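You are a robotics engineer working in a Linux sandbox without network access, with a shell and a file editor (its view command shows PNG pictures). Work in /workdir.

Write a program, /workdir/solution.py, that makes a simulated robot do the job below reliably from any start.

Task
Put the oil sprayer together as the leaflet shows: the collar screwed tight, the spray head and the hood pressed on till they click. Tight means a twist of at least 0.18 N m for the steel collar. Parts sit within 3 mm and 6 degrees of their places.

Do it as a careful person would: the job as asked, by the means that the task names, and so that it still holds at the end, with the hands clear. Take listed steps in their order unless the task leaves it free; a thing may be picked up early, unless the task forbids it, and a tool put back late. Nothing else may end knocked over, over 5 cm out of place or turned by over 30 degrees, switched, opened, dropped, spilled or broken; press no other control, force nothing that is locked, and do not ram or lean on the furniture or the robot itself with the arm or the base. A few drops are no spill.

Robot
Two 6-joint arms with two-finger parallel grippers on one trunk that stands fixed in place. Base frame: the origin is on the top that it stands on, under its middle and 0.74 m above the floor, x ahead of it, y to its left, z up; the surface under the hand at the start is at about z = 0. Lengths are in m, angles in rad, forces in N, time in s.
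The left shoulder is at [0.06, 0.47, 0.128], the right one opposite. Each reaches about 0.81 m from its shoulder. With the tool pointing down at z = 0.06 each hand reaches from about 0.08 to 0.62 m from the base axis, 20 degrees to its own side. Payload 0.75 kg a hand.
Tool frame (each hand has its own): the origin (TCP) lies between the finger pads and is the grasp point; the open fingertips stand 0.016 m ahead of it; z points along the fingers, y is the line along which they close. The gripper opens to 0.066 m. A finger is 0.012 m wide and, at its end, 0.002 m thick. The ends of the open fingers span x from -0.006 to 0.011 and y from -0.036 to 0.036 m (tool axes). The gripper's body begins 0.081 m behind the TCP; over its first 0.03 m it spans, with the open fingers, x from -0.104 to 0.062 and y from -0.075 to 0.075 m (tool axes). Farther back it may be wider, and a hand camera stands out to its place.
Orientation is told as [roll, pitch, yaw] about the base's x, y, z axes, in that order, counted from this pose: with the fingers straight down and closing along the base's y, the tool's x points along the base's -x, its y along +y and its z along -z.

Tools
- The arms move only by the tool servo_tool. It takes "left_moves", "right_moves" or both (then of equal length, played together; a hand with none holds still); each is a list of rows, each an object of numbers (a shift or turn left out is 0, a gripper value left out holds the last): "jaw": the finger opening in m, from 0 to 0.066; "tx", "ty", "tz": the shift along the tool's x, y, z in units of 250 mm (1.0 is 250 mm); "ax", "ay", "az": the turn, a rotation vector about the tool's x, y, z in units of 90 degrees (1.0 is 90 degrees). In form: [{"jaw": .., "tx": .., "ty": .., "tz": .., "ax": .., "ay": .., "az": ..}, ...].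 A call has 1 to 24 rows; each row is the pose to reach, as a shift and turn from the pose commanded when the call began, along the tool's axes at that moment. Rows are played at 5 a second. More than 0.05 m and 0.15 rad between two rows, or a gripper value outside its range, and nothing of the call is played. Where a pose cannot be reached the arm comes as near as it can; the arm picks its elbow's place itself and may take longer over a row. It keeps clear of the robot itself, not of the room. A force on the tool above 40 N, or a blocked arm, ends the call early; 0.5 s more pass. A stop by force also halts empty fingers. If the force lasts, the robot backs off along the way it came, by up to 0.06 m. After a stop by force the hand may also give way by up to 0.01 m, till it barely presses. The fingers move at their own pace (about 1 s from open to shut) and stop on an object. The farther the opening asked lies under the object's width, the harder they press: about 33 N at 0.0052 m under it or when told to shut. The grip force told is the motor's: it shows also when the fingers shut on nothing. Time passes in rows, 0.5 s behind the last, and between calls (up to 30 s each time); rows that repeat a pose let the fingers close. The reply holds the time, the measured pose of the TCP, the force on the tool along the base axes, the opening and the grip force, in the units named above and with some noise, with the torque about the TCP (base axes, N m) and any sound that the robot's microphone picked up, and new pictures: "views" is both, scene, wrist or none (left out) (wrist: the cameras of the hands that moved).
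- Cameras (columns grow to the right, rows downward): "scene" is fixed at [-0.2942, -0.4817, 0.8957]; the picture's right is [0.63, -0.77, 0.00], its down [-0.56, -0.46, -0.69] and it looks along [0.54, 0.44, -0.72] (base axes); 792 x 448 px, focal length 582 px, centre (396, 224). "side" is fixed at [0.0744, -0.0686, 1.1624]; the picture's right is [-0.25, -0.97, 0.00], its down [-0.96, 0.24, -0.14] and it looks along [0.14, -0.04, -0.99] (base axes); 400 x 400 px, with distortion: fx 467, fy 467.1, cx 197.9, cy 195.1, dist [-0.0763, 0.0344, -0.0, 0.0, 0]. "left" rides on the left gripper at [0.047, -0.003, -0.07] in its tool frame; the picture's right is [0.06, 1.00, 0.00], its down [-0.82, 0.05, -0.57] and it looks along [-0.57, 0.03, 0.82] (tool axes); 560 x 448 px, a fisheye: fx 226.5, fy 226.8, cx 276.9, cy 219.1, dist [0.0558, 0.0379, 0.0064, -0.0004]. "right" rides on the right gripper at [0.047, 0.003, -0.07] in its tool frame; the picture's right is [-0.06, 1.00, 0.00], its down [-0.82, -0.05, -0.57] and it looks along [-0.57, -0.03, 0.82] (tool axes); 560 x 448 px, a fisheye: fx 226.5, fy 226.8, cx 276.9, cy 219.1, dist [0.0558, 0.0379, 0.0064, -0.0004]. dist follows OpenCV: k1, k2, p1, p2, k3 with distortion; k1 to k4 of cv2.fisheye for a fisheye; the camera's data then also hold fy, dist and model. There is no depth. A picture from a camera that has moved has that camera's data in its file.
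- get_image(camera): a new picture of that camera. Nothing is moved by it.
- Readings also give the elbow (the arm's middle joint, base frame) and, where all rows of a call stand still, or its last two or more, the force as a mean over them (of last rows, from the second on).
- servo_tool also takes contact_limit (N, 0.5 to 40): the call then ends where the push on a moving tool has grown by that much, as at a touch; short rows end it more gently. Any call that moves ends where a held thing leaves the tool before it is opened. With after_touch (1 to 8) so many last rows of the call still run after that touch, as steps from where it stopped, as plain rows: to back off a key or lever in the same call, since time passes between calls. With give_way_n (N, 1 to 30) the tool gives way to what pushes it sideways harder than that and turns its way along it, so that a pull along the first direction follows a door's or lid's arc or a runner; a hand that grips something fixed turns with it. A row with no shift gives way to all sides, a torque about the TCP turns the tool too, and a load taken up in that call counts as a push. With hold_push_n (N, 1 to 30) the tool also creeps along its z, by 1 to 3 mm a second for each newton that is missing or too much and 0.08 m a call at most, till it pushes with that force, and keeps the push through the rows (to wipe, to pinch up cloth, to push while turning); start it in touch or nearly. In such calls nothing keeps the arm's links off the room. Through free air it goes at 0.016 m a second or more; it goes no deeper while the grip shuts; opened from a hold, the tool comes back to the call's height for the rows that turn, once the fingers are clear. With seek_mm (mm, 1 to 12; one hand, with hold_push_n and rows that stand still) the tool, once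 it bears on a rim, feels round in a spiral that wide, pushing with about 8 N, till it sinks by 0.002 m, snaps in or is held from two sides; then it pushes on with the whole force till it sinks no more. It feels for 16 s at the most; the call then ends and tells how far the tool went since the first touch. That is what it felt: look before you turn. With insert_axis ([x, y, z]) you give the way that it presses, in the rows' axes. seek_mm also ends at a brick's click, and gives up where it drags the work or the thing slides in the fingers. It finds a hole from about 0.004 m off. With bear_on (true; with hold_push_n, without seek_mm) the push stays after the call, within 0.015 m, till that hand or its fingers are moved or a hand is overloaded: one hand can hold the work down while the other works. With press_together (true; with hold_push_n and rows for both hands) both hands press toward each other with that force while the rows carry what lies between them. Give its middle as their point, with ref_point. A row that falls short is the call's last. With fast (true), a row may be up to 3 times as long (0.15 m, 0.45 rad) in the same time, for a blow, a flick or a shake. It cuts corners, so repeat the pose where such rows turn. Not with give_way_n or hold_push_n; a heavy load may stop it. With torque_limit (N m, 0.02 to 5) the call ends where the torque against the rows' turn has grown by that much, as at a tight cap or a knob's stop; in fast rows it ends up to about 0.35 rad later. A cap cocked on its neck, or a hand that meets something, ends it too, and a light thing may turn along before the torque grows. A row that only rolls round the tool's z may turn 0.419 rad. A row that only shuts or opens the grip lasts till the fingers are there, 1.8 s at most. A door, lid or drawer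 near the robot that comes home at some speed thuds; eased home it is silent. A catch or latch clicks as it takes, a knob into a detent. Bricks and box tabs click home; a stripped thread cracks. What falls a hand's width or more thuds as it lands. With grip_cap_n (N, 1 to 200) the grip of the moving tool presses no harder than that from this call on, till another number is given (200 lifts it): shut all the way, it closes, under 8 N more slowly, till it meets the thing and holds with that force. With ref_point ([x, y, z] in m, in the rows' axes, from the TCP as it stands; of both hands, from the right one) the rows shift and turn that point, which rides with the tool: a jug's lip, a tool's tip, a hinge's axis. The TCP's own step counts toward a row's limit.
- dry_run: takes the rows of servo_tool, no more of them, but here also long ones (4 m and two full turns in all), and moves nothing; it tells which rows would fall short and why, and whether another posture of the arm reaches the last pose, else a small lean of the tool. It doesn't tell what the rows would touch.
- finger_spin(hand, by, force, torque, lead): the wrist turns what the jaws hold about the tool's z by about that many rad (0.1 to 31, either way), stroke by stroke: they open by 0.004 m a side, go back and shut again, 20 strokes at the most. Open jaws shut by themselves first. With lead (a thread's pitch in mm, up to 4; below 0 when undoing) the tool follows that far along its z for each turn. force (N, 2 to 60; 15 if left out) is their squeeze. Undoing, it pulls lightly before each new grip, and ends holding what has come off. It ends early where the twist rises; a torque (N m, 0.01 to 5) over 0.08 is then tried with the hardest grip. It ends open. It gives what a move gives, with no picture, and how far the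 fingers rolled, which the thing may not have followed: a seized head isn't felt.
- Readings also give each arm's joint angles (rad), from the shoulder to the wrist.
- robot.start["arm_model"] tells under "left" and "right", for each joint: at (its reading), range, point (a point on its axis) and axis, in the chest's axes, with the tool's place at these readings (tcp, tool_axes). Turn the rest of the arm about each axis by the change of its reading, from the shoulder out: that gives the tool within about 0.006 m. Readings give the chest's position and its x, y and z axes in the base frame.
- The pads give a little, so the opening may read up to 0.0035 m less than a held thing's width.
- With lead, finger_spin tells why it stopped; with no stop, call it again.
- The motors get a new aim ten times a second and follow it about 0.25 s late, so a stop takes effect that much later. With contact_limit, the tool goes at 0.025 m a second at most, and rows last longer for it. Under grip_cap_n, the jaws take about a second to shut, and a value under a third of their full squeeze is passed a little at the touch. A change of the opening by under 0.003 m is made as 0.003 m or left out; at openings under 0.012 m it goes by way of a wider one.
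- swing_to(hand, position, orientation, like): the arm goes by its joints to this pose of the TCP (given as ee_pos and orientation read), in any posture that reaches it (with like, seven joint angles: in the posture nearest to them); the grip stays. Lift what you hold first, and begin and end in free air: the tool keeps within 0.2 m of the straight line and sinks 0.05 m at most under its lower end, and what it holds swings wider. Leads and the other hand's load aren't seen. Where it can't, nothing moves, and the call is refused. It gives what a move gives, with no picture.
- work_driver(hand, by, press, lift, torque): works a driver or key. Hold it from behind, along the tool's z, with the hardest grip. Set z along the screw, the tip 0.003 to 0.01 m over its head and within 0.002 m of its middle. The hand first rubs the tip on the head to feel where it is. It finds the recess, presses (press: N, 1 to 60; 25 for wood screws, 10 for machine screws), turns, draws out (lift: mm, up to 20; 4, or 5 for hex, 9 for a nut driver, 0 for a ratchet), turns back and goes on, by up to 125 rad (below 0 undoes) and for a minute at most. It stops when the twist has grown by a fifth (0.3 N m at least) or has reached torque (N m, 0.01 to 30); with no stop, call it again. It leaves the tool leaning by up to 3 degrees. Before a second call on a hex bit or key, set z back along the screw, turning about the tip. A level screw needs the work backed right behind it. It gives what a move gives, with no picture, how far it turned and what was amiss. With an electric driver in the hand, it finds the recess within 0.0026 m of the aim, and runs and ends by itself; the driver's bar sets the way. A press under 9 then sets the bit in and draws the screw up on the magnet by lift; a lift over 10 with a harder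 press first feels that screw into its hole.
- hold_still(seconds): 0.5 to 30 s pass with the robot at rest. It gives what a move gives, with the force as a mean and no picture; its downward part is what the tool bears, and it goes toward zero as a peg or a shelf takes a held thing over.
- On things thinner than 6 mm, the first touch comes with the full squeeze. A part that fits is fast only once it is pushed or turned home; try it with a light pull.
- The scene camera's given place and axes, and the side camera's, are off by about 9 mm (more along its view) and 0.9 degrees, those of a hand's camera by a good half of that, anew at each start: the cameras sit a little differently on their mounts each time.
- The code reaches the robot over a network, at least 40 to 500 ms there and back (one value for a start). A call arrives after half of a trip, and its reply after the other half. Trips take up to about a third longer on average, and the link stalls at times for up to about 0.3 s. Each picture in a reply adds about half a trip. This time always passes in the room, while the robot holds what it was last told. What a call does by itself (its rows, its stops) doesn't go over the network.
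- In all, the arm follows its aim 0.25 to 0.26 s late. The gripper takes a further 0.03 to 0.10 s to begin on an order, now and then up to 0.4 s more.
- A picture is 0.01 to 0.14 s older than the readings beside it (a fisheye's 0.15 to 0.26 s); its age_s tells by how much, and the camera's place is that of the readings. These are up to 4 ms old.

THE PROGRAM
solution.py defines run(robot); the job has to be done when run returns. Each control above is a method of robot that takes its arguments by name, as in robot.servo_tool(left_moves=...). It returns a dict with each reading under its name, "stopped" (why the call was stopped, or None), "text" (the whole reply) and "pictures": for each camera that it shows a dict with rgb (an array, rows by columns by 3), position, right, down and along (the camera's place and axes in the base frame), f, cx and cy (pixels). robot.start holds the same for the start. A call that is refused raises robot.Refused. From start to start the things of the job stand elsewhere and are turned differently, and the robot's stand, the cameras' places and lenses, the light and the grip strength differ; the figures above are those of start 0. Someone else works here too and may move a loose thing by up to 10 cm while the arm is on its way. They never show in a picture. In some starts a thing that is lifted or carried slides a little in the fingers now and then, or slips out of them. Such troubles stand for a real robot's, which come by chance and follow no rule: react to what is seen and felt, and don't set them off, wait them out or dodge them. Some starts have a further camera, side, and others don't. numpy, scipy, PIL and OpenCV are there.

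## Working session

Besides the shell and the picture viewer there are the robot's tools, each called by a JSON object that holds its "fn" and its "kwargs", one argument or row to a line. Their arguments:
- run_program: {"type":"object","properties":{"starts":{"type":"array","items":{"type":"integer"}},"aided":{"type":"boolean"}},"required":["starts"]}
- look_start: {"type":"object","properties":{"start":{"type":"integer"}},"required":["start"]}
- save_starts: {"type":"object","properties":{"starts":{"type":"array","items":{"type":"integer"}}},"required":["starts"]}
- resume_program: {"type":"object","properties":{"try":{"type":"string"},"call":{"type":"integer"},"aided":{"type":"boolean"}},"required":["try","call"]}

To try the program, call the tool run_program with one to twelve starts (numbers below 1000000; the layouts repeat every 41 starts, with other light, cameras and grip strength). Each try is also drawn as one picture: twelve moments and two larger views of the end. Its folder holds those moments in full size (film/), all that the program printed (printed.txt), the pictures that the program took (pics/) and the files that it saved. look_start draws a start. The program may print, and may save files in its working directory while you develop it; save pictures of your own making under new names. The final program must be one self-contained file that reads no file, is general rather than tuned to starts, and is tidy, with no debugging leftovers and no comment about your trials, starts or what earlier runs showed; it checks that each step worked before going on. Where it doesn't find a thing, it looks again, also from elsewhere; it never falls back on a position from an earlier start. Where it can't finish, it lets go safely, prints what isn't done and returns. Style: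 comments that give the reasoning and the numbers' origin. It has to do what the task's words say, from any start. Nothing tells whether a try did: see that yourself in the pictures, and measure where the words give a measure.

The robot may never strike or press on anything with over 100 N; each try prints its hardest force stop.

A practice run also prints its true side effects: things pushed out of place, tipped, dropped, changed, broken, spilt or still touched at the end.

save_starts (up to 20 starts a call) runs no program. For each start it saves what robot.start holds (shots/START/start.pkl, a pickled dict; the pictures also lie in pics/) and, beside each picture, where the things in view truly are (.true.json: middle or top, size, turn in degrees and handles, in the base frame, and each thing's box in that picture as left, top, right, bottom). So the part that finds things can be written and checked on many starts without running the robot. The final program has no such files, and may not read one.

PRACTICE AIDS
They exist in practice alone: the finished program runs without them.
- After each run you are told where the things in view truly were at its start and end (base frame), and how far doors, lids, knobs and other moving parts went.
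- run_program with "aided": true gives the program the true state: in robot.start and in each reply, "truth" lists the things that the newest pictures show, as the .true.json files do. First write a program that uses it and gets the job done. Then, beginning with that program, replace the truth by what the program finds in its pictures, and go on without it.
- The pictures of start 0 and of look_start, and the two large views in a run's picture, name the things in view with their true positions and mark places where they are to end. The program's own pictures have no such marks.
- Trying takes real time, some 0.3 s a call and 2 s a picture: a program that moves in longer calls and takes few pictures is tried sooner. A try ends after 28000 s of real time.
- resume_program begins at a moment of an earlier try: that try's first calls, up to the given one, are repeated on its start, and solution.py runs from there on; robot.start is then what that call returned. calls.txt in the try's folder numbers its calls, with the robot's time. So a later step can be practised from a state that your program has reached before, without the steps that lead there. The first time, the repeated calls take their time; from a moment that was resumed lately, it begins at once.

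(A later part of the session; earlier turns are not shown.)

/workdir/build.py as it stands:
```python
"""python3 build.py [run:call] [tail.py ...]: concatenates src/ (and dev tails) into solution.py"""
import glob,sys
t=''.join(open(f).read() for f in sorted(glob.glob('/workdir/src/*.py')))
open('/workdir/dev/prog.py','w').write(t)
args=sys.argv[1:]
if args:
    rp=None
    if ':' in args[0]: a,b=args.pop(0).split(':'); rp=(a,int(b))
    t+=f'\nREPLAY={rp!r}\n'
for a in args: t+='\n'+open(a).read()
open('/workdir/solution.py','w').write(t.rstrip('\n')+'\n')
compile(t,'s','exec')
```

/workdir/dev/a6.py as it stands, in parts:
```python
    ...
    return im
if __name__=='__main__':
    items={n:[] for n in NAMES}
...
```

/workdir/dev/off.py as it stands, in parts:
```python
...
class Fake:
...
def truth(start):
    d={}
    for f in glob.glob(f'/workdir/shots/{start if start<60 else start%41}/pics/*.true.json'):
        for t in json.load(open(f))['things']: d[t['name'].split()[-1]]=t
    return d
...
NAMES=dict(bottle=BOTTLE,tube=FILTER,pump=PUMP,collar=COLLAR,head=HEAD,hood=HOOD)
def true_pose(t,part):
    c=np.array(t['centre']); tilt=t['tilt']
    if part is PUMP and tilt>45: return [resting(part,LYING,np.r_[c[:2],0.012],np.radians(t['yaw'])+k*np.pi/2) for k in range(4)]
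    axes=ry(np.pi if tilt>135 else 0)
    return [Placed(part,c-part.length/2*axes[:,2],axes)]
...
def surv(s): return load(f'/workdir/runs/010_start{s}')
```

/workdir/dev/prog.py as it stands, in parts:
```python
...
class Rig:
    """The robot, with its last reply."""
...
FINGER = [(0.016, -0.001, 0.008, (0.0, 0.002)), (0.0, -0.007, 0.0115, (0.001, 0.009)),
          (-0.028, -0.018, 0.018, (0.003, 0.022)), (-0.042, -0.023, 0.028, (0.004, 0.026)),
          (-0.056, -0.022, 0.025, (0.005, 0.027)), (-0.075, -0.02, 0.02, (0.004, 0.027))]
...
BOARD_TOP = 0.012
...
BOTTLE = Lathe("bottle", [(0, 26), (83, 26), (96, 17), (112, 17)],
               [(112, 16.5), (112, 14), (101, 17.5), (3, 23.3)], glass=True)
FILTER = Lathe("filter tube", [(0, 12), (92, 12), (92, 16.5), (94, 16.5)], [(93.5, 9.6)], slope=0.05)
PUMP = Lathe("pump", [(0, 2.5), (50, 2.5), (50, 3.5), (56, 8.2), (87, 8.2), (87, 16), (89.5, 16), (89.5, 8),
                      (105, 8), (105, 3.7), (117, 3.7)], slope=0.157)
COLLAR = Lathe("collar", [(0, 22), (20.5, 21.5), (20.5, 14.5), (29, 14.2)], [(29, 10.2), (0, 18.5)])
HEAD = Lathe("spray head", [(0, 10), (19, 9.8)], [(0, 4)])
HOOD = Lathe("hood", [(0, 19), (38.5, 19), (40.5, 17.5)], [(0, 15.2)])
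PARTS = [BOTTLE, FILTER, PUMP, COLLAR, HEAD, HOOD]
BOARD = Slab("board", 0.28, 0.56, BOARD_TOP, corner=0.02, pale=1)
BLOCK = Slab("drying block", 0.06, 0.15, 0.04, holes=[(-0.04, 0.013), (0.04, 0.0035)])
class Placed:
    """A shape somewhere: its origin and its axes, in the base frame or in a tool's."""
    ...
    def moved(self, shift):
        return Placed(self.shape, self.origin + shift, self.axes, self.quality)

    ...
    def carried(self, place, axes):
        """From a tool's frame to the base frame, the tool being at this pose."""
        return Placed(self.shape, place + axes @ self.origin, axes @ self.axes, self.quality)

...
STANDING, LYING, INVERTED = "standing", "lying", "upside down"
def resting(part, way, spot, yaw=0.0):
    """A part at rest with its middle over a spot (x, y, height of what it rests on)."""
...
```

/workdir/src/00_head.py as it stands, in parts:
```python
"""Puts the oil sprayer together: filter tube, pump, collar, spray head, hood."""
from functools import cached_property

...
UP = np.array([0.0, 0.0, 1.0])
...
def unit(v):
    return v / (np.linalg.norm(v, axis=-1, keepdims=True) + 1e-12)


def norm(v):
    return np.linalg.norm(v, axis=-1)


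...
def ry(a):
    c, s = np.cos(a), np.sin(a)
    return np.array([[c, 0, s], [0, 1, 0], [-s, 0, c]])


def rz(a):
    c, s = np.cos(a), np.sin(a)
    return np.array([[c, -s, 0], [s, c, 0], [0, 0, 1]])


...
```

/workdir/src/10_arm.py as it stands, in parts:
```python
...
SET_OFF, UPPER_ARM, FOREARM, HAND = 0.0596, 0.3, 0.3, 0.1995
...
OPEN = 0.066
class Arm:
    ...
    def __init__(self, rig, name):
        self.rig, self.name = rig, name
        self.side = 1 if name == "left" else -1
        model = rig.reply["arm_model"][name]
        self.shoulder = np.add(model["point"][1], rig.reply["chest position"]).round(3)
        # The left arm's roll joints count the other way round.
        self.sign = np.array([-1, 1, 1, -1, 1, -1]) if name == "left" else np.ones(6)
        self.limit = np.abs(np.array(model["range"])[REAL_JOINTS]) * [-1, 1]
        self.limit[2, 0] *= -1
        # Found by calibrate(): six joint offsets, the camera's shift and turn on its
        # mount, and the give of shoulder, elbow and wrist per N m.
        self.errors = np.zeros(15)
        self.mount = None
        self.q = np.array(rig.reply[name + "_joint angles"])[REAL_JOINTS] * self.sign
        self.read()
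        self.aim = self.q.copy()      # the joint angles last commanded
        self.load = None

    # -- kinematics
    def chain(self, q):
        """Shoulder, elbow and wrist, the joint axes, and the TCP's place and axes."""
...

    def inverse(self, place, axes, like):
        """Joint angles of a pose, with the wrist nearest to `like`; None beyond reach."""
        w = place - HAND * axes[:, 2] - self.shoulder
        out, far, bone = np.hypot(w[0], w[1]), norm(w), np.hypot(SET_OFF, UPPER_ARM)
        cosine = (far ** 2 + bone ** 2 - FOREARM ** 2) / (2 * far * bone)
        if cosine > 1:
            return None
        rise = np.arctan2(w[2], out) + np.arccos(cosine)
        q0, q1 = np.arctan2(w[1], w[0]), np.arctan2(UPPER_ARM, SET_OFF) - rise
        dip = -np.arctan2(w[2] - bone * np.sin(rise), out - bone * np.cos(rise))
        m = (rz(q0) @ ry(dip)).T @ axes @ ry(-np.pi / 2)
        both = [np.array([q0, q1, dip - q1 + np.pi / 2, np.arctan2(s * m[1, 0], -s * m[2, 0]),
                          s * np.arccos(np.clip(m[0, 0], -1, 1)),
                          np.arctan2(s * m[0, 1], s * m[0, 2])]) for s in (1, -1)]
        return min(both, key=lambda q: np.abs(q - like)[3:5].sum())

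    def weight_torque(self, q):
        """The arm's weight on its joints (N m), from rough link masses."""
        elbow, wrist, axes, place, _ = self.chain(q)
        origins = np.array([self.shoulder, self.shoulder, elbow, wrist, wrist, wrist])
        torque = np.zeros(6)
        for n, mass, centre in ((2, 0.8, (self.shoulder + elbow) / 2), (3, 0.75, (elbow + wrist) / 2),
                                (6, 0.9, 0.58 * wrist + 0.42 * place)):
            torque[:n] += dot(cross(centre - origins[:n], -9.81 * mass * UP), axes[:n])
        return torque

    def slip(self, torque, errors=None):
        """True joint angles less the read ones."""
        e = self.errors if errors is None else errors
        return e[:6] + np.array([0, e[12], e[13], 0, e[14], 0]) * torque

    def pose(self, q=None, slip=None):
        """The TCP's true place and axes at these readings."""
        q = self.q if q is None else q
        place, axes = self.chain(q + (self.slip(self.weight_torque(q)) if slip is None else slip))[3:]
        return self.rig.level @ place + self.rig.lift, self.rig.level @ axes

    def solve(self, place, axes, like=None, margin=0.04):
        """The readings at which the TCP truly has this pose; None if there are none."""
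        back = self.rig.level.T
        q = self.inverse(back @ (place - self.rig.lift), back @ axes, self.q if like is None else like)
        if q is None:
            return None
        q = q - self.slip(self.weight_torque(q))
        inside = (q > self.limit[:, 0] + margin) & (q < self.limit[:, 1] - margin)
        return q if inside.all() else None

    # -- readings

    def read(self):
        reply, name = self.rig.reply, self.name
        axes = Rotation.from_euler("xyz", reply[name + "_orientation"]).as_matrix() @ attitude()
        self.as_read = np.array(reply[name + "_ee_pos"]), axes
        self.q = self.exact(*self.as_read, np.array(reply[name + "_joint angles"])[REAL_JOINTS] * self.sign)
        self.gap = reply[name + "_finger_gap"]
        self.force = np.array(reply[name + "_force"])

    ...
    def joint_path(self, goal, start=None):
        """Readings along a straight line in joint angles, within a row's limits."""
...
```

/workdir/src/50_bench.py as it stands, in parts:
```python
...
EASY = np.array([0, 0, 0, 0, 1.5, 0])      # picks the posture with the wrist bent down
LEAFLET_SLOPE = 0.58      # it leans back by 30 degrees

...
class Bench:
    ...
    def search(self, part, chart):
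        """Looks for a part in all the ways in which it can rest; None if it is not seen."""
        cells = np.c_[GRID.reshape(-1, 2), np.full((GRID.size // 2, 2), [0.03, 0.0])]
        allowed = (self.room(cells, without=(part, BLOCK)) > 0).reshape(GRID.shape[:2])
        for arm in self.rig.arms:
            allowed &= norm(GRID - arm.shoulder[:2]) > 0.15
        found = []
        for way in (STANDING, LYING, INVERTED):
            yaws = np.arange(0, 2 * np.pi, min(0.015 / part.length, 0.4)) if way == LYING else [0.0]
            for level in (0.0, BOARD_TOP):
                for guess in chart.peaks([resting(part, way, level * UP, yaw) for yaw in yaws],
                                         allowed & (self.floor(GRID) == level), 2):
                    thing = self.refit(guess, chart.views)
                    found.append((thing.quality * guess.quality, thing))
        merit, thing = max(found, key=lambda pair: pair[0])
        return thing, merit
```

```bash
cd /workdir && python3 - <<'E'
import sys; sys.path.insert(0,'dev')
from off import *
rig,views,pts=surv(0)
for a in rig.arms: print(a.limit.T, a.shoulder)
print(rig.log[1][2]['text'])
E
cat runs/008_start10/out.txt | head -40 | cut -c1-220
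```

```text
[[-3.0543 -1.8151  0.0349 -3.0543 -1.8326 -3.0543]
 [ 3.0543  1.2217  3.1067  3.0543  2.1991  3.0543]] [0.06  0.47  0.128]
[[-3.0543 -1.8151  0.0349 -3.0543 -1.8326 -3.0543]
 [ 3.0543  1.2217  3.1067  3.0543  2.1991  3.0543]] [ 0.06  -0.47   0.128]
time_s: 2.4
left_ee_pos: [0.2397, 0.404, 0.2652]
left_orientation: [0.005, -0.002, -0.347]
left_force: [9.6, -2.0, 4.5]
left_wrist_torque: [-0.1, -0.37, -0.02]
left_finger_gap: 0.066
left_grasp_force: 0.0
left_joint angles: [0.356, -0.546, 0.0, 1.951, -0.005, 1.735, 0.007]
left_elbow: [-0.0381, 0.507, 0.4151]
right_ee_pos: [0.33, -0.44, 0.2658]
right_orientation: [-0.005, 0.007, 0.0]
right_force: [-1.8, -1.7, -1.2]
right_wrist_torque: [0.1, -0.13, 0.04]
right_finger_gap: 0.066
right_grasp_force: 0.0
right_joint angles: [0.113, -0.278, 0.0, 1.738, -0.003, 1.689, 0.112]
right_elbow: [0.0351, -0.4729, 0.4331]
left joints allow a turn about the tool's z of: [2.967, -2.967]
chest position: [-0.0002, -0.0001, 0.1281]
chest axes: [[1.0, 0.0, 0.0], [0.0, 1.0, 0.0], [0.0, 0.0, 1.0]]
[40] 1625 0.626487163431434 [ -4.4   7.9   4.7  12.6  22.  -63.6  -2.3   3.4   2.4  -4.5  -5.3  -2.4  -0.1  -0.6  -0.1] [ 1.6 13.7 -8.  -6.3 33.8 69.1  0.5  2.8  6.1 -2.6  0.1  1.7 -0.1  0.2 -0.8]
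[76] hood at right p [ 245.5185 -229.5339   53.7536] z [-0.0043 -0.0011 -1.    ] gap 65.9 f [ -2.4  -1.5 -10.5] grip 0.1
[79] hood gripped right p [ 245.6451 -228.9354   54.9489] z [-0.0021 -0.0005 -1.    ] gap 36.7 f [-0.2 -0.1 -2.2] grip 33.0
[86] hood shown right p [250.3359   2.2525 218.9405] z [-0.0002 -0.0084 -1.    ] gap 36.7 f [-10.  -24.9 -11.6] grip 32.6
[88] hood shown right p [249.6134  -6.9769 233.5936] z [ 0.0024  0.4871 -0.8733] gap 36.7 f [10.2 18.7  6.4] grip 33.3
[90] hood shown right p [250.5892  -8.7185 240.1306] z [-0.0034  0.8441 -0.5362] gap 36.7 f [10.1 14.4  3. ] grip 33.2
[92] hood shown right p [249.7696 -14.7201 249.2555] z [ 0.0049  0.9928 -0.1198] gap 36.7 f [0.4 2.3 6.5] grip 32.7
[110] filter at right p [ 232.6917 -110.6146  111.8149] z [-0.0003  0.0032 -1.    ] gap 65.6 f [ 6.9 14.8 -2.9] grip 0.1
[113] filter gripped right p [ 232.6005 -113.436   112.2976] z [-0.0005 -0.0084 -1.    ] gap 30.8 f [ 6.2 11.9  0.9] grip 33.0
[120] filter shown right p [250.4312   4.5657 241.3984] z [-0.0041 -0.012  -0.9999] gap 30.8 f [ 6.1 15.8  9.5] grip 33.0
[122] filter shown right p [249.5252  -9.5545 269.7114] z [ 0.0056  0.4934 -0.8698] gap 30.8 f [ 9.6 19.6  8.6] grip 33.5
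[124] filter shown right p [247.7031 -11.7    271.656 ] z [-0.0071  0.8442 -0.536 ] gap 30.8 f [ 9.5 15.1  4.8] grip 33.4
[126] filter shown right p [251.4695 -13.1471 280.0287] z [ 0.0047  0.9927 -0.1203] gap 30.8 f [ 9.1 14.3 -0.5] grip 32.3
[127]    #127 servo_tool stopped=stopped in row 11 (right hand): the held thing left the tool; the commanded pose is now the measured one ['heard: thud', 'stopped in row 11 (right hand): the held thing left the tool; the
[157] collar at left p [298.4834  90.5471  32.731 ] z [ 0.0022 -0.0051 -1.    ] gap 65.9 f [ 11.  -15.5  -2.9] grip 0.1
[160] collar gripped left p [297.9469  90.8299  33.6482] z [ 0.0056 -0.0031 -1.    ] gap 41.6 f [ 3.  -3.8 -0.6] grip 32.8
[167] collar shown left p [249.6773   0.0608 218.471 ] z [-0.0003  0.0034 -1.    ] gap 41.6 f [-7.6 19.9 -7.9] grip 32.7
[168]    #168 servo_tool stopped=stopped in row 5 (left hand): the held thing left the tool; the commanded pose is now the measured one ['heard: thud', 'stopped in row 5 (left hand): the held thing left the tool; the com
[169] collar shown left p [249.5597   4.5134 233.6823] z [ 0.0017 -0.4383 -0.8989] gap 0.0 f [-5.1 11.4 -7.9] grip 26.0
[171] collar shown left p [250.8263   7.1997 231.699 ] z [-0.0037 -0.8342 -0.5515] gap 0.0 f [  8.4 -14.9   1.7] grip 26.0
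[173] collar shown left p [249.3588  13.8488 246.8038] z [-0.0062 -0.9922 -0.1245] gap 0.0 f [  7.  -10.1  -1.3] grip 26.0
[193] pump at left p [204.3201 205.762  117.251 ] z [-0.0028  0.0005 -1.    ] gap 65.9 f [-4.9  8.3 -4.2] grip 0.1
[196] pump gripped left p [204.5627 204.8701 118.1597] z [ 0.0018  0.0026 -1.    ] gap 30.8 f [-4.1  7.2  0.8] grip 33.0
[203] pump shown left p [249.7929  -0.3604 252.4437] z [ 0.0011 -0.0067 -1.    ] gap 30.8 f [ 11.  -26.7  12.9] grip 33.9
[205] pump shown left p [251.5426   7.8859 262.2433] z [ 0.0007 -0.4797 -0.8774] gap 30.8 f [  9.  -18.1   7. ] grip 33.4
[207] pump shown left p [248.9169  10.3452 270.9987] z [-0.0003 -0.8433 -0.5374] gap 30.8 f [  8.3 -13.4   3. ] grip 33.5
[209] pump shown left p [249.3524  15.0466 278.5284] z [ 0.0009 -0.9933 -0.1154] gap 30.8 f [ 10.5 -11.7  -2. ] grip 32.7
[219] real time 273
```

```bash
cd /workdir && python3 - <<'E'
p='src/10_arm.py'; t=open(p).read()
old=t[t.index('    def inverse(self'):t.index('    def weight_torque')]
new='''    def inverse(self, place, axes):
        """Joint angles of a pose, with the wrist bent either way; none beyond reach."""
        w = place - HAND * axes[:, 2] - self.shoulder
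        out, far, bone = np.hypot(w[0], w[1]), norm(w), np.hypot(SET_OFF, UPPER_ARM)
        cosine = (far ** 2 + bone ** 2 - FOREARM ** 2) / (2 * far * bone)
        if cosine > 1:
            return []
        rise = np.arctan2(w[2], out) + np.arccos(cosine)
        q0, q1 = np.arctan2(w[1], w[0]), np.arctan2(UPPER_ARM, SET_OFF) - rise
        dip = -np.arctan2(w[2] - bone * np.sin(rise), out - bone * np.cos(rise))
        m = (rz(q0) @ ry(dip)).T @ axes @ ry(-np.pi / 2)
        return [np.array([q0, q1, dip - q1 + np.pi / 2, np.arctan2(s * m[1, 0], -s * m[2, 0]),
                          s * np.arccos(np.clip(m[0, 0], -1, 1)), np.arctan2(s * m[0, 1], s * m[0, 2])])
                for s in (1, -1)]

'''
t=t.replace(old,new)
old=t[t.index('    def solve(self'):t.index('    # -- readings')]
new='''    def solve(self, place, axes, like, margin=0.04):
        """The readings at which the TCP truly has this pose, with the wrist nearest to
        `like`; None if there are none."""
        back = self.rig.level.T
        both = self.inverse(back @ (place - self.rig.lift), back @ axes)
        if not both:
            return None
        q = min(both, key=lambda q: np.abs(q - like)[3:5].sum())
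        q = q - self.slip(self.weight_torque(q))
        inside = (q > self.limit[:, 0] + margin) & (q < self.limit[:, 1] - margin)
        return q if inside.all() else None

'''
t=t.replace(old,new)
t=t.replace("        self.load = None\n","        self.load = None              # the part in the fingers, in the tool's frame\n")
open(p,'w').write(t)
p='src/50_bench.py'; t=open(p).read()
t=t.replace('''        for way in (STANDING, LYING, INVERTED):
''','''        for way, prior in WAYS[part].items():
''').replace("found.append((thing.quality * guess.quality, thing))","found.append((prior * thing.quality * guess.quality, thing))")
t=t.replace('''LEAFLET_SLOPE = 0.58''','''# The ways in which each part is looked for, with a weight that favours the usual one.
# An upside-down head or hood has the outline of a standing one.
WAYS = {BOTTLE: {STANDING: 1.0}, FILTER: {STANDING: 1.0, LYING: 0.8}, PUMP: {LYING: 1.0, STANDING: 1.0},
        COLLAR: {STANDING: 1.0, INVERTED: 0.7, LYING: 0.7}, HEAD: {STANDING: 1.0, LYING: 0.8},
        HOOD: {STANDING: 1.0, LYING: 0.8}}
LEAFLET_SLOPE = 0.58''')
open(p,'w').write(t)
E
cat > src/60_plan.py <<'E'

# ---------------------------------------------------------------- planning

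PAD = np.array([0.0025, 0.0, 0.010])      # where the pads touch: on their middle line, 6 mm from the tips
HOVER = 0.05      # a hand comes down on a part, and takes it up, over this height

# Balls (x, y, z, radius) that cover the hand behind the fingers with 5 mm to spare: the
# jaws' rail, their motor, the camera, the box opposite it, the wrist.
HAND_BODY = np.array([(x, y, -0.086, 0.019) for x in (-0.008, 0.008) for y in np.linspace(-0.063, 0.063, 7)]
                     + [(-0.013, 0, -0.114, 0.036), (0.05, 0, -0.082, 0.019), (0.032, 0, -0.1, 0.024),
                        (-0.088, 0, -0.117, 0.039), (-0.055, 0, -0.12, 0.026), (0, 0, -0.16, 0.048), (0, 0, -0.2, 0.05)])
_SECTIONS = np.array([[(x, y, z) for x in (x0, (x0 + x1) / 2, x1) for y in ys] for z, x0, x1, ys in FINGER])
FINGER_POINTS = np.concatenate([np.linspace(a, b, 2, endpoint=False) for a, b in zip(_SECTIONS, _SECTIONS[1:])]).reshape(-1, 3)


class Grip:
    """A way to hold a part: at this height and width (mm), the fingers' direction this many
    degrees from its axis at least and at most. `drop`: how far above its seat it is let
    go (mm), so that the fingers stay over the bottle's rim."""

    def __init__(self, height, width, least, most, drop=0):
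        self.height, self.width, self.drop = height / 1000, width / 1000, drop / 1000
        self.angles = [np.radians(a) for a in range(-180, 180, 10) if least <= abs(a) <= most]
        self.opening = min(self.width + 0.018, OPEN)

    def held(self, part, angle):
        axes = ry(np.pi + angle)
        return Placed(part, PAD - self.height * axes[:, 2], axes)


GRIPS = {BOTTLE: [Grip(103.5, 33, 0, 40)],
         FILTER: [Grip(87, 33, 0, 30, drop=15), Grip(68, 24, 50, 100, drop=37)],      # flange, tube
         PUMP: [Grip(99, 16, 0, 80, drop=1), Grip(72, 16.5, 70, 100, drop=28)],       # hub, body
         COLLAR: [Grip(9.5, 44, 0, 180)], HEAD: [Grip(9.5, 20, 0, 180)], HOOD: [Grip(20, 38, 0, 180)]}


def skin(thing):
    """Points all over a part, as balls without radius."""
    part = thing.shape
    rings = np.r_[part.profile, (part.walls[:, :2] + part.walls[:, 2:]) / 2]
    angle = np.linspace(0, 2 * np.pi, 8, endpoint=False)[:, None]
    points = np.dstack(np.broadcast_arrays(rings[:, 1] * np.cos(angle), rings[:, 1] * np.sin(angle), rings[:, 0]))
    points = thing.origin + points.reshape(-1, 3) @ thing.axes.T
    return np.c_[points, 0 * points[:, 0]]


def arm_balls(arm, q, gap):
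    """Balls that cover forearm, hand and fingers at these readings."""
    place, axes = arm.pose(q)
    finger = np.c_[FINGER_POINTS + [0, gap / 2, 0], 0 * FINGER_POINTS[:, 0]]
    balls = np.r_[HAND_BODY, finger, finger * [1, -1, 1, 1]]
    balls[:, :3] = place + balls[:, :3] @ axes.T
    elbow, wrist = arm.chain(q)[:2]
    return np.r_[balls, np.c_[np.linspace(elbow, wrist, 6), np.full(6, 0.045)]]


def apart(balls, others):
    return (norm(balls[:, None, :3] - others[:, :3]) - others[:, 3]).min(1) - balls[:, 3]


def tool_poses(thing, held):
    """The tool's poses, all round a part's axis, at which it holds the part like this."""
    for spin in np.linspace(0, 2 * np.pi, 24, endpoint=False):
        axes = thing.axes @ rz(spin) @ held.axes.T
        yield thing.origin - axes @ held.origin, axes


def strain(arm, q):
    """How awkward a posture is: nearly stretched, the wrist nearly straight or much
    twisted, or a joint near its end."""
    spare = np.minimum(q - arm.limit[:, 0], arm.limit[:, 1] - q)
    return (3 * max(0.9 - q[2], 0) + 6 * max(0.35 - abs(q[4]), 0) + 0.2 * abs(q[3]) + 0.05 * abs(q[5])
            + 3 * np.maximum(0.3 - spare, 0).sum())


class Planner(Bench):
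    """Chooses poses and routes. A choice has a cost; about 1 is a slight drawback."""

    def stance(self, arm, poses, gap, rise=HOVER, without=(), others=None):
        """The best of these poses to come down to from `rise` higher: cost, place, axes and
        the readings up there. `others`: balls to keep clear of, too."""
        best = np.inf, None, None, None
        for place, axes in poses:
            top = arm.solve(place + rise * UP, axes, EASY, 0.1)
            low = None if top is None else arm.solve(place, axes, top, 0.1)
            if low is None or np.abs(top - low).max() > 0.3 + 6 * rise:
                continue
            cost = max(strain(arm, top), strain(arm, low)) + 3 * abs(axes[2, 1])
            if cost < best[0]:
                balls = arm_balls(arm, low, gap)
                room = self.room(np.concatenate([balls + [0, 0, up, 0] for up in np.linspace(0, rise, 3)]), without)
                # Fingertips have to come close to what a part rests on, so that gap counts less.
                room = room + 3 * np.clip(room - 0.0015, 0, 1) * (room >= np.tile(balls[:, 2], 3) - BOARD_TOP - 1e-6)
                room = min(room.min(), np.inf if others is None else apart(balls, others).min())
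                cost += 0.02 / room if room > 0.0015 else np.inf
                best = min(best, (cost, place, axes, top), key=lambda choice: choice[0])
        return best

    def raised(self, arm, q, rise):
        """Readings with the tool this much higher, drawn in as far as the reach demands."""
        place, axes = arm.pose(q)
        inward = unit((arm.shoulder - place) * [1, 1, 0])
        for pull in np.arange(0, 0.2, 0.02):
            lifted = arm.solve(place + rise * UP + pull * inward, axes, q)
            if lifted is not None and lifted[2] > min(q[2], 0.8) - 0.05 and np.abs(lifted - q).max() < 1.2:
                return lifted
        return q

    def route(self, arm, goal, gap):
        """The shortest of a few routes, flat or over the things, that leaves room; None if none does."""
        other = self.rig.other(arm)
        others = arm_balls(other, other.q, other.gap)[::2]
        load = [] if arm.load is None else [arm.load.shape]
        best = np.inf, None
        for first, last in sorted(product((0, 0.05, 0.1, 0.16), repeat=2), key=sum):
            stops = [arm.q, self.raised(arm, arm.q, first), self.raised(arm, goal, last), goal]
            path = [q for a, b in zip(stops, stops[1:]) for q in arm.joint_path(b, a) + [b] * (b is not goal)
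                    if np.abs(b - a).max() > 1e-3] or [goal]
            cost = 0.1 * len(path) + 10 * (first + last)
            for q in path:
                if cost >= best[0]:
                    break
                balls = np.concatenate([arm_balls(arm, q, gap)] + [skin(arm.load.carried(*arm.pose(q))) for _ in load])
                room = min(self.room(balls, load).min(), apart(balls, others).min())
                cost += (max(0.025 - room, 0) / 0.015) ** 3 if room > 0 else np.inf
            best = min(best, (cost, path), key=lambda choice: choice[0])
        return best[1]
E
sed -i 's/^from functools import cached_property/from functools import cached_property\nfrom itertools import product/' src/00_head.py; python3 build.py
```

```text
(no output)
```

```bash
cd /workdir && cat >> src/60_plan.py <<'E'

    def plan(self, thing, goal, rise, without=()):
        """The best arm and grip to take a part from where it rests to `goal`, coming down on
        that from `rise` higher: cost, arm, grip, the part in the hand, and the two stances."""
        part, best = thing.shape, (np.inf,)
        choices = [(grip, angle) for grip in GRIPS[part] for angle in grip.angles]
        for arm, (grip, angle) in product(self.rig.arms, choices):
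            held = grip.held(part, angle)
            cost, stances = 0.1 * 1000 * grip.drop / 2, []
            for at, up, drop in ((thing, HOVER, 0), (goal, rise, grip.drop * bool(without))):
                # Of all poses, those count whose fingers point at most level, and the steeper the better.
                poses = [pose for pose in tool_poses(at.moved(drop * UP), held) if pose[1][2, 2] < 0.1 and abs(pose[1][2, 1]) < 0.3]
                if poses and cost < best[0]:
                    stances.append(self.stance(arm, poses, grip.opening, up - drop, (part, *without)))
                    cost += stances[-1][0] + 2 * (1 + max(pose[1][2, 2] for pose in poses))
            if len(stances) == 2 and cost < best[0]:
                best = cost, arm, grip, held, *stances
        return best
E
python3 build.py; cat > dev/lay41.py <<'E'
from off import *
import time
def bench(s):
    rig=Rig(Fake(pickle.load(open('/workdir/shots/0/start.pkl','rb')))); T=truth(s); B=Planner(rig)
    for a in rig.arms: a.q=np.array([-a.side*0.35,-0.55,1.95,0,1.74,0])
    if 'board' in T: b=np.array(T['board']['centre'])
    elif 'block' in T: b=np.array(T['block']['centre'])-[0,0.17,0]
    else: b=np.array({17:[0.26,-0.1,0],29:[0.26,-0.1,0],34:[0.26,-0.1,0]}[s])
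    b[2]=0; B.things[BOARD]=Placed(BOARD,b,np.eye(3)); B.leaflet=(b[0]+0.158,0.0)
    B.things[BLOCK]=Placed(BLOCK,b+[0,0.17,0.012],np.eye(3))
    for n,part in NAMES.items():
        th=true_pose(T[n],part); B.things[part]=th[3] if len(th)>1 else th[0]
    return B
SEAT={FILTER:0.020,PUMP:0.027,COLLAR:0.105,HEAD:0.136,HOOD:0.119}
RISE={FILTER:0.104,PUMP:0.1,COLLAR:0.05,HEAD:0.025,HOOD:0.05}
if __name__=='__main__':
  for s in range(int(sys.argv[1]),41,2):
    B=bench(s); t0=time.time(); o=[]; spot=np.array([0.22,0,0.012])
    p=B.plan(B.things[BOTTLE],resting(BOTTLE,STANDING,spot),HOVER); o.append('%.1f'%p[0]); del B.things[BOTTLE]
    for part in PARTS[1:]:
        p=B.plan(B.things[part],Placed(part,spot+SEAT[part]*UP,np.eye(3)),RISE[part],PARTS[:PARTS.index(part)])
        o.append('%s %.1f'%(part.name[:4],p[0])+(' %s h%d a%d'%(p[1].name[0],p[2].height*1000,round(np.degrees(np.arctan2(-p[3].axis[0],-p[3].axis[2])))) if len(p)>1 else '')); del B.things[part]
    print(s,*o,round(time.time()-t0,1),sep=' | ')
E
export OMP_NUM_THREADS=1; python3 dev/lay41.py 0 > /tmp/o0 & python3 dev/lay41.py 1 > /tmp/o1; wait; cat /tmp/o0 /tmp/o1 | sort -n
```

```text
0 | 0.5 | filt 1.6 l h87 a10 | pump 2.9 r h99 a80 | coll 2.0 l h9 a0 | spra 1.9 r h9 a0 | hood 0.7 r h20 a10 | 3.5
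1 | 0.5 | filt 1.5 l h87 a10 | pump 3.9 r h99 a80 | coll 2.0 r h9 a0 | spra 1.9 r h9 a0 | hood 0.9 l h20 a10 | 2.8
2 | 0.5 | filt 1.3 r h87 a10 | pump 2.9 l h99 a40 | coll 3.0 r h9 a-10 | spra 2.0 r h9 a0 | hood 0.7 r h20 a10 | 5.1
3 | 0.6 | filt 1.3 l h87 a10 | pump 8.0 l h99 a80 | coll 1.9 l h9 a0 | spra 1.9 r h9 a0 | hood 0.7 r h20 a0 | 5.8
4 | 0.5 | filt 1.6 l h87 a10 | pump 2.3 r h99 a50 | coll 2.0 r h9 a0 | spra 1.9 r h9 a0 | hood 0.7 r h20 a10 | 5.5
5 | 0.7 | filt 1.5 l h87 a10 | pump 2.4 l h99 a-50 | coll 2.0 r h9 a0 | spra 2.0 l h9 a0 | hood 0.7 r h20 a10 | 6.3
6 | 0.7 | filt 1.5 l h87 a10 | pump 3.7 r h99 a80 | coll 2.6 l h9 a-10 | spra 1.9 r h9 a0 | hood 0.7 r h20 a0 | 6.9
7 | 0.5 | filt 1.4 l h87 a10 | pump 3.0 l h99 a80 | coll 3.1 r h9 a-20 | spra 1.9 l h9 a0 | hood 0.7 r h20 a10 | 5.9
8 | 0.5 | filt 1.5 l h87 a10 | pump 2.6 r h99 a-60 | coll 2.4 r h9 a0 | spra 2.0 l h9 a0 | hood 0.7 r h20 a10 | 5.2
9 | 0.7 | filt 1.4 r h87 a10 | pump 2.7 l h99 a-60 | coll 2.0 r h9 a0 | spra 2.6 r h9 a-10 | hood 0.7 r h20 a10 | 8.6
10 | 0.6 | filt 1.3 r h87 a10 | pump 0.7 l h99 a10 | coll 2.0 l h9 a0 | spra 2.5 l h9 a-10 | hood 0.7 r h20 a10 | 5.3
11 | 0.6 | filt 1.2 r h87 a10 | pump 2.6 l h99 a-50 | coll 2.0 l h9 a0 | spra 2.0 r h9 a0 | hood 0.7 r h20 a10 | 3.2
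12 | 0.4 | filt 1.5 l h87 a10 | pump 7.2 l h99 a40 | coll 2.0 r h9 a0 | spra 1.9 r h9 a0 | hood 0.7 l h20 a10 | 2.7
13 | 0.7 | filt 1.5 l h87 a10 | pump 3.5 l h99 a80 | coll 2.0 r h9 a0 | spra 1.9 l h9 a0 | hood 0.7 r h20 a10 | 3.5
14 | 0.7 | filt 1.5 l h87 a10 | pump 2.5 r h99 a-50 | coll 2.0 l h9 a0 | spra inf | hood 0.8 r h20 a10 | 4.0
15 | 0.5 | filt 1.3 l h87 a10 | pump 2.5 l h99 a50 | coll 2.5 r h9 a0 | spra inf | hood 0.7 r h20 a0 | 4.3
16 | 0.4 | filt 1.4 l h87 a10 | pump 4.8 l h99 a40 | coll 2.5 r h9 a0 | spra 1.9 r h9 a0 | hood 0.9 r h20 a-10 | 3.2
17 | 0.6 | filt 1.4 r h87 a10 | pump 2.6 r h99 a-60 | coll 2.1 l h9 a0 | spra 1.9 r h9 a0 | hood 0.7 r h20 a10 | 3.8
18 | 0.5 | filt 1.6 r h87 a10 | pump 3.3 r h99 a-70 | coll 2.0 r h9 a0 | spra 1.9 l h9 a0 | hood 0.7 r h20 a10 | 3.4
19 | 0.5 | filt 1.4 l h87 a10 | pump 5.4 l h99 a80 | coll 2.0 r h9 a0 | spra 1.9 l h9 a0 | hood 0.7 l h20 a10 | 5.2
20 | 0.4 | filt 1.5 l h87 a10 | pump inf | coll 2.0 l h9 a0 | spra 1.9 r h9 a0 | hood 0.7 l h20 a0 | 5.0
21 | 0.4 | filt 1.4 l h87 a10 | pump 3.7 r h99 a80 | coll 2.0 r h9 a0 | spra 1.9 r h9 a0 | hood 0.7 r h20 a10 | 3.2
22 | 0.4 | filt 1.6 l h87 a10 | pump 2.8 r h99 a-60 | coll 2.0 r h9 a0 | spra 1.9 l h9 a0 | hood 0.7 r h20 a10 | 3.1
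23 | 0.5 | filt 1.4 l h87 a10 | pump 3.9 l h99 a80 | coll 2.0 r h9 a0 | spra inf | hood 0.7 r h20 a10 | 6.5
24 | 0.6 | filt 1.3 r h87 a10 | pump 2.9 l h99 a60 | coll 2.0 r h9 a0 | spra 1.9 r h9 a0 | hood 0.7 r h20 a10 | 2.8
25 | 0.4 | filt 1.5 l h87 a10 | pump 8.3 l h72 a80 | coll 2.0 l h9 a0 | spra 1.9 r h9 a0 | hood 0.7 r h20 a10 | 5.1
26 | 0.5 | filt 1.6 l h87 a20 | pump 2.3 r h99 a50 | coll 2.0 r h9 a0 | spra 2.0 l h9 a0 | hood 0.7 r h20 a10 | 2.7
27 | 0.5 | filt 1.6 r h87 a20 | pump 2.3 r h99 a50 | coll 2.2 r h9 a0 | spra 2.0 r h9 a0 | hood 0.8 r h20 a10 | 3.1
28 | 0.4 | filt 1.5 l h87 a10 | pump 4.3 r h99 a80 | coll 2.0 r h9 a0 | spra inf | hood 0.7 r h20 a10 | 6.4
29 | 0.6 | filt 1.5 l h87 a10 | pump 2.7 r h99 a-60 | coll 2.0 r h9 a0 | spra 1.9 r h9 a0 | hood 0.7 r h20 a10 | 2.9
30 | 0.4 | filt 1.3 r h87 a10 | pump 9.7 l h99 a-50 | coll 2.0 l h9 a0 | spra 1.9 l h9 a0 | hood 0.7 r h20 a10 | 2.9
31 | 0.6 | filt 1.4 l h87 a10 | pump 4.6 l h99 a80 | coll 2.0 r h9 a0 | spra 1.9 r h9 a0 | hood 0.7 r h20 a10 | 2.6
32 | 0.5 | filt 1.5 l h87 a10 | pump 3.3 l h99 a80 | coll 2.2 r h9 a0 | spra 1.9 r h9 a0 | hood 0.7 r h20 a10 | 2.9
33 | 0.7 | filt 1.5 l h87 a10 | pump 2.3 r h99 a50 | coll 1.9 l h9 a0 | spra 2.5 l h9 a-10 | hood 0.7 r h20 a10 | 3.9
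34 | 0.6 | filt 1.4 r h87 a10 | pump 2.8 l h99 a-60 | coll 2.0 r h9 a0 | spra 1.9 l h9 a0 | hood 0.7 r h20 a10 | 2.7
35 | 0.4 | filt 1.5 l h87 a10 | pump 4.6 l h99 a50 | coll 2.0 r h9 a0 | spra 1.9 r h9 a0 | hood 0.7 l h20 a0 | 5.1
36 | 0.6 | filt 1.4 l h87 a10 | pump 5.1 l h99 a-60 | coll 2.0 r h9 a0 | spra 2.5 r h9 a-10 | hood 0.7 r h20 a10 | 3.7
37 | 0.5 | filt 1.3 l h87 a10 | pump 3.4 l h99 a80 | coll 2.0 r h9 a0 | spra 1.9 r h9 a0 | hood 0.7 r h20 a10 | 4.2
38 | 0.5 | filt 1.4 r h87 a10 | pump 3.4 l h99 a-70 | coll 2.0 l h9 a0 | spra 1.9 r h9 a0 | hood 0.7 r h20 a10 | 5.2
39 | 0.4 | filt 1.5 l h87 a10 | pump 2.5 l h99 a-60 | coll 2.0 r h9 a0 | spra 1.9 r h9 a0 | hood 0.9 r h20 a-10 | 3.0
40 | 0.5 | filt 1.3 r h87 a10 | pump 5.0 l h99 a-20 | coll 2.1 l h9 a0 | spra 2.0 l h9 a0 | hood 0.7 r h20 a0 | 3.2
```

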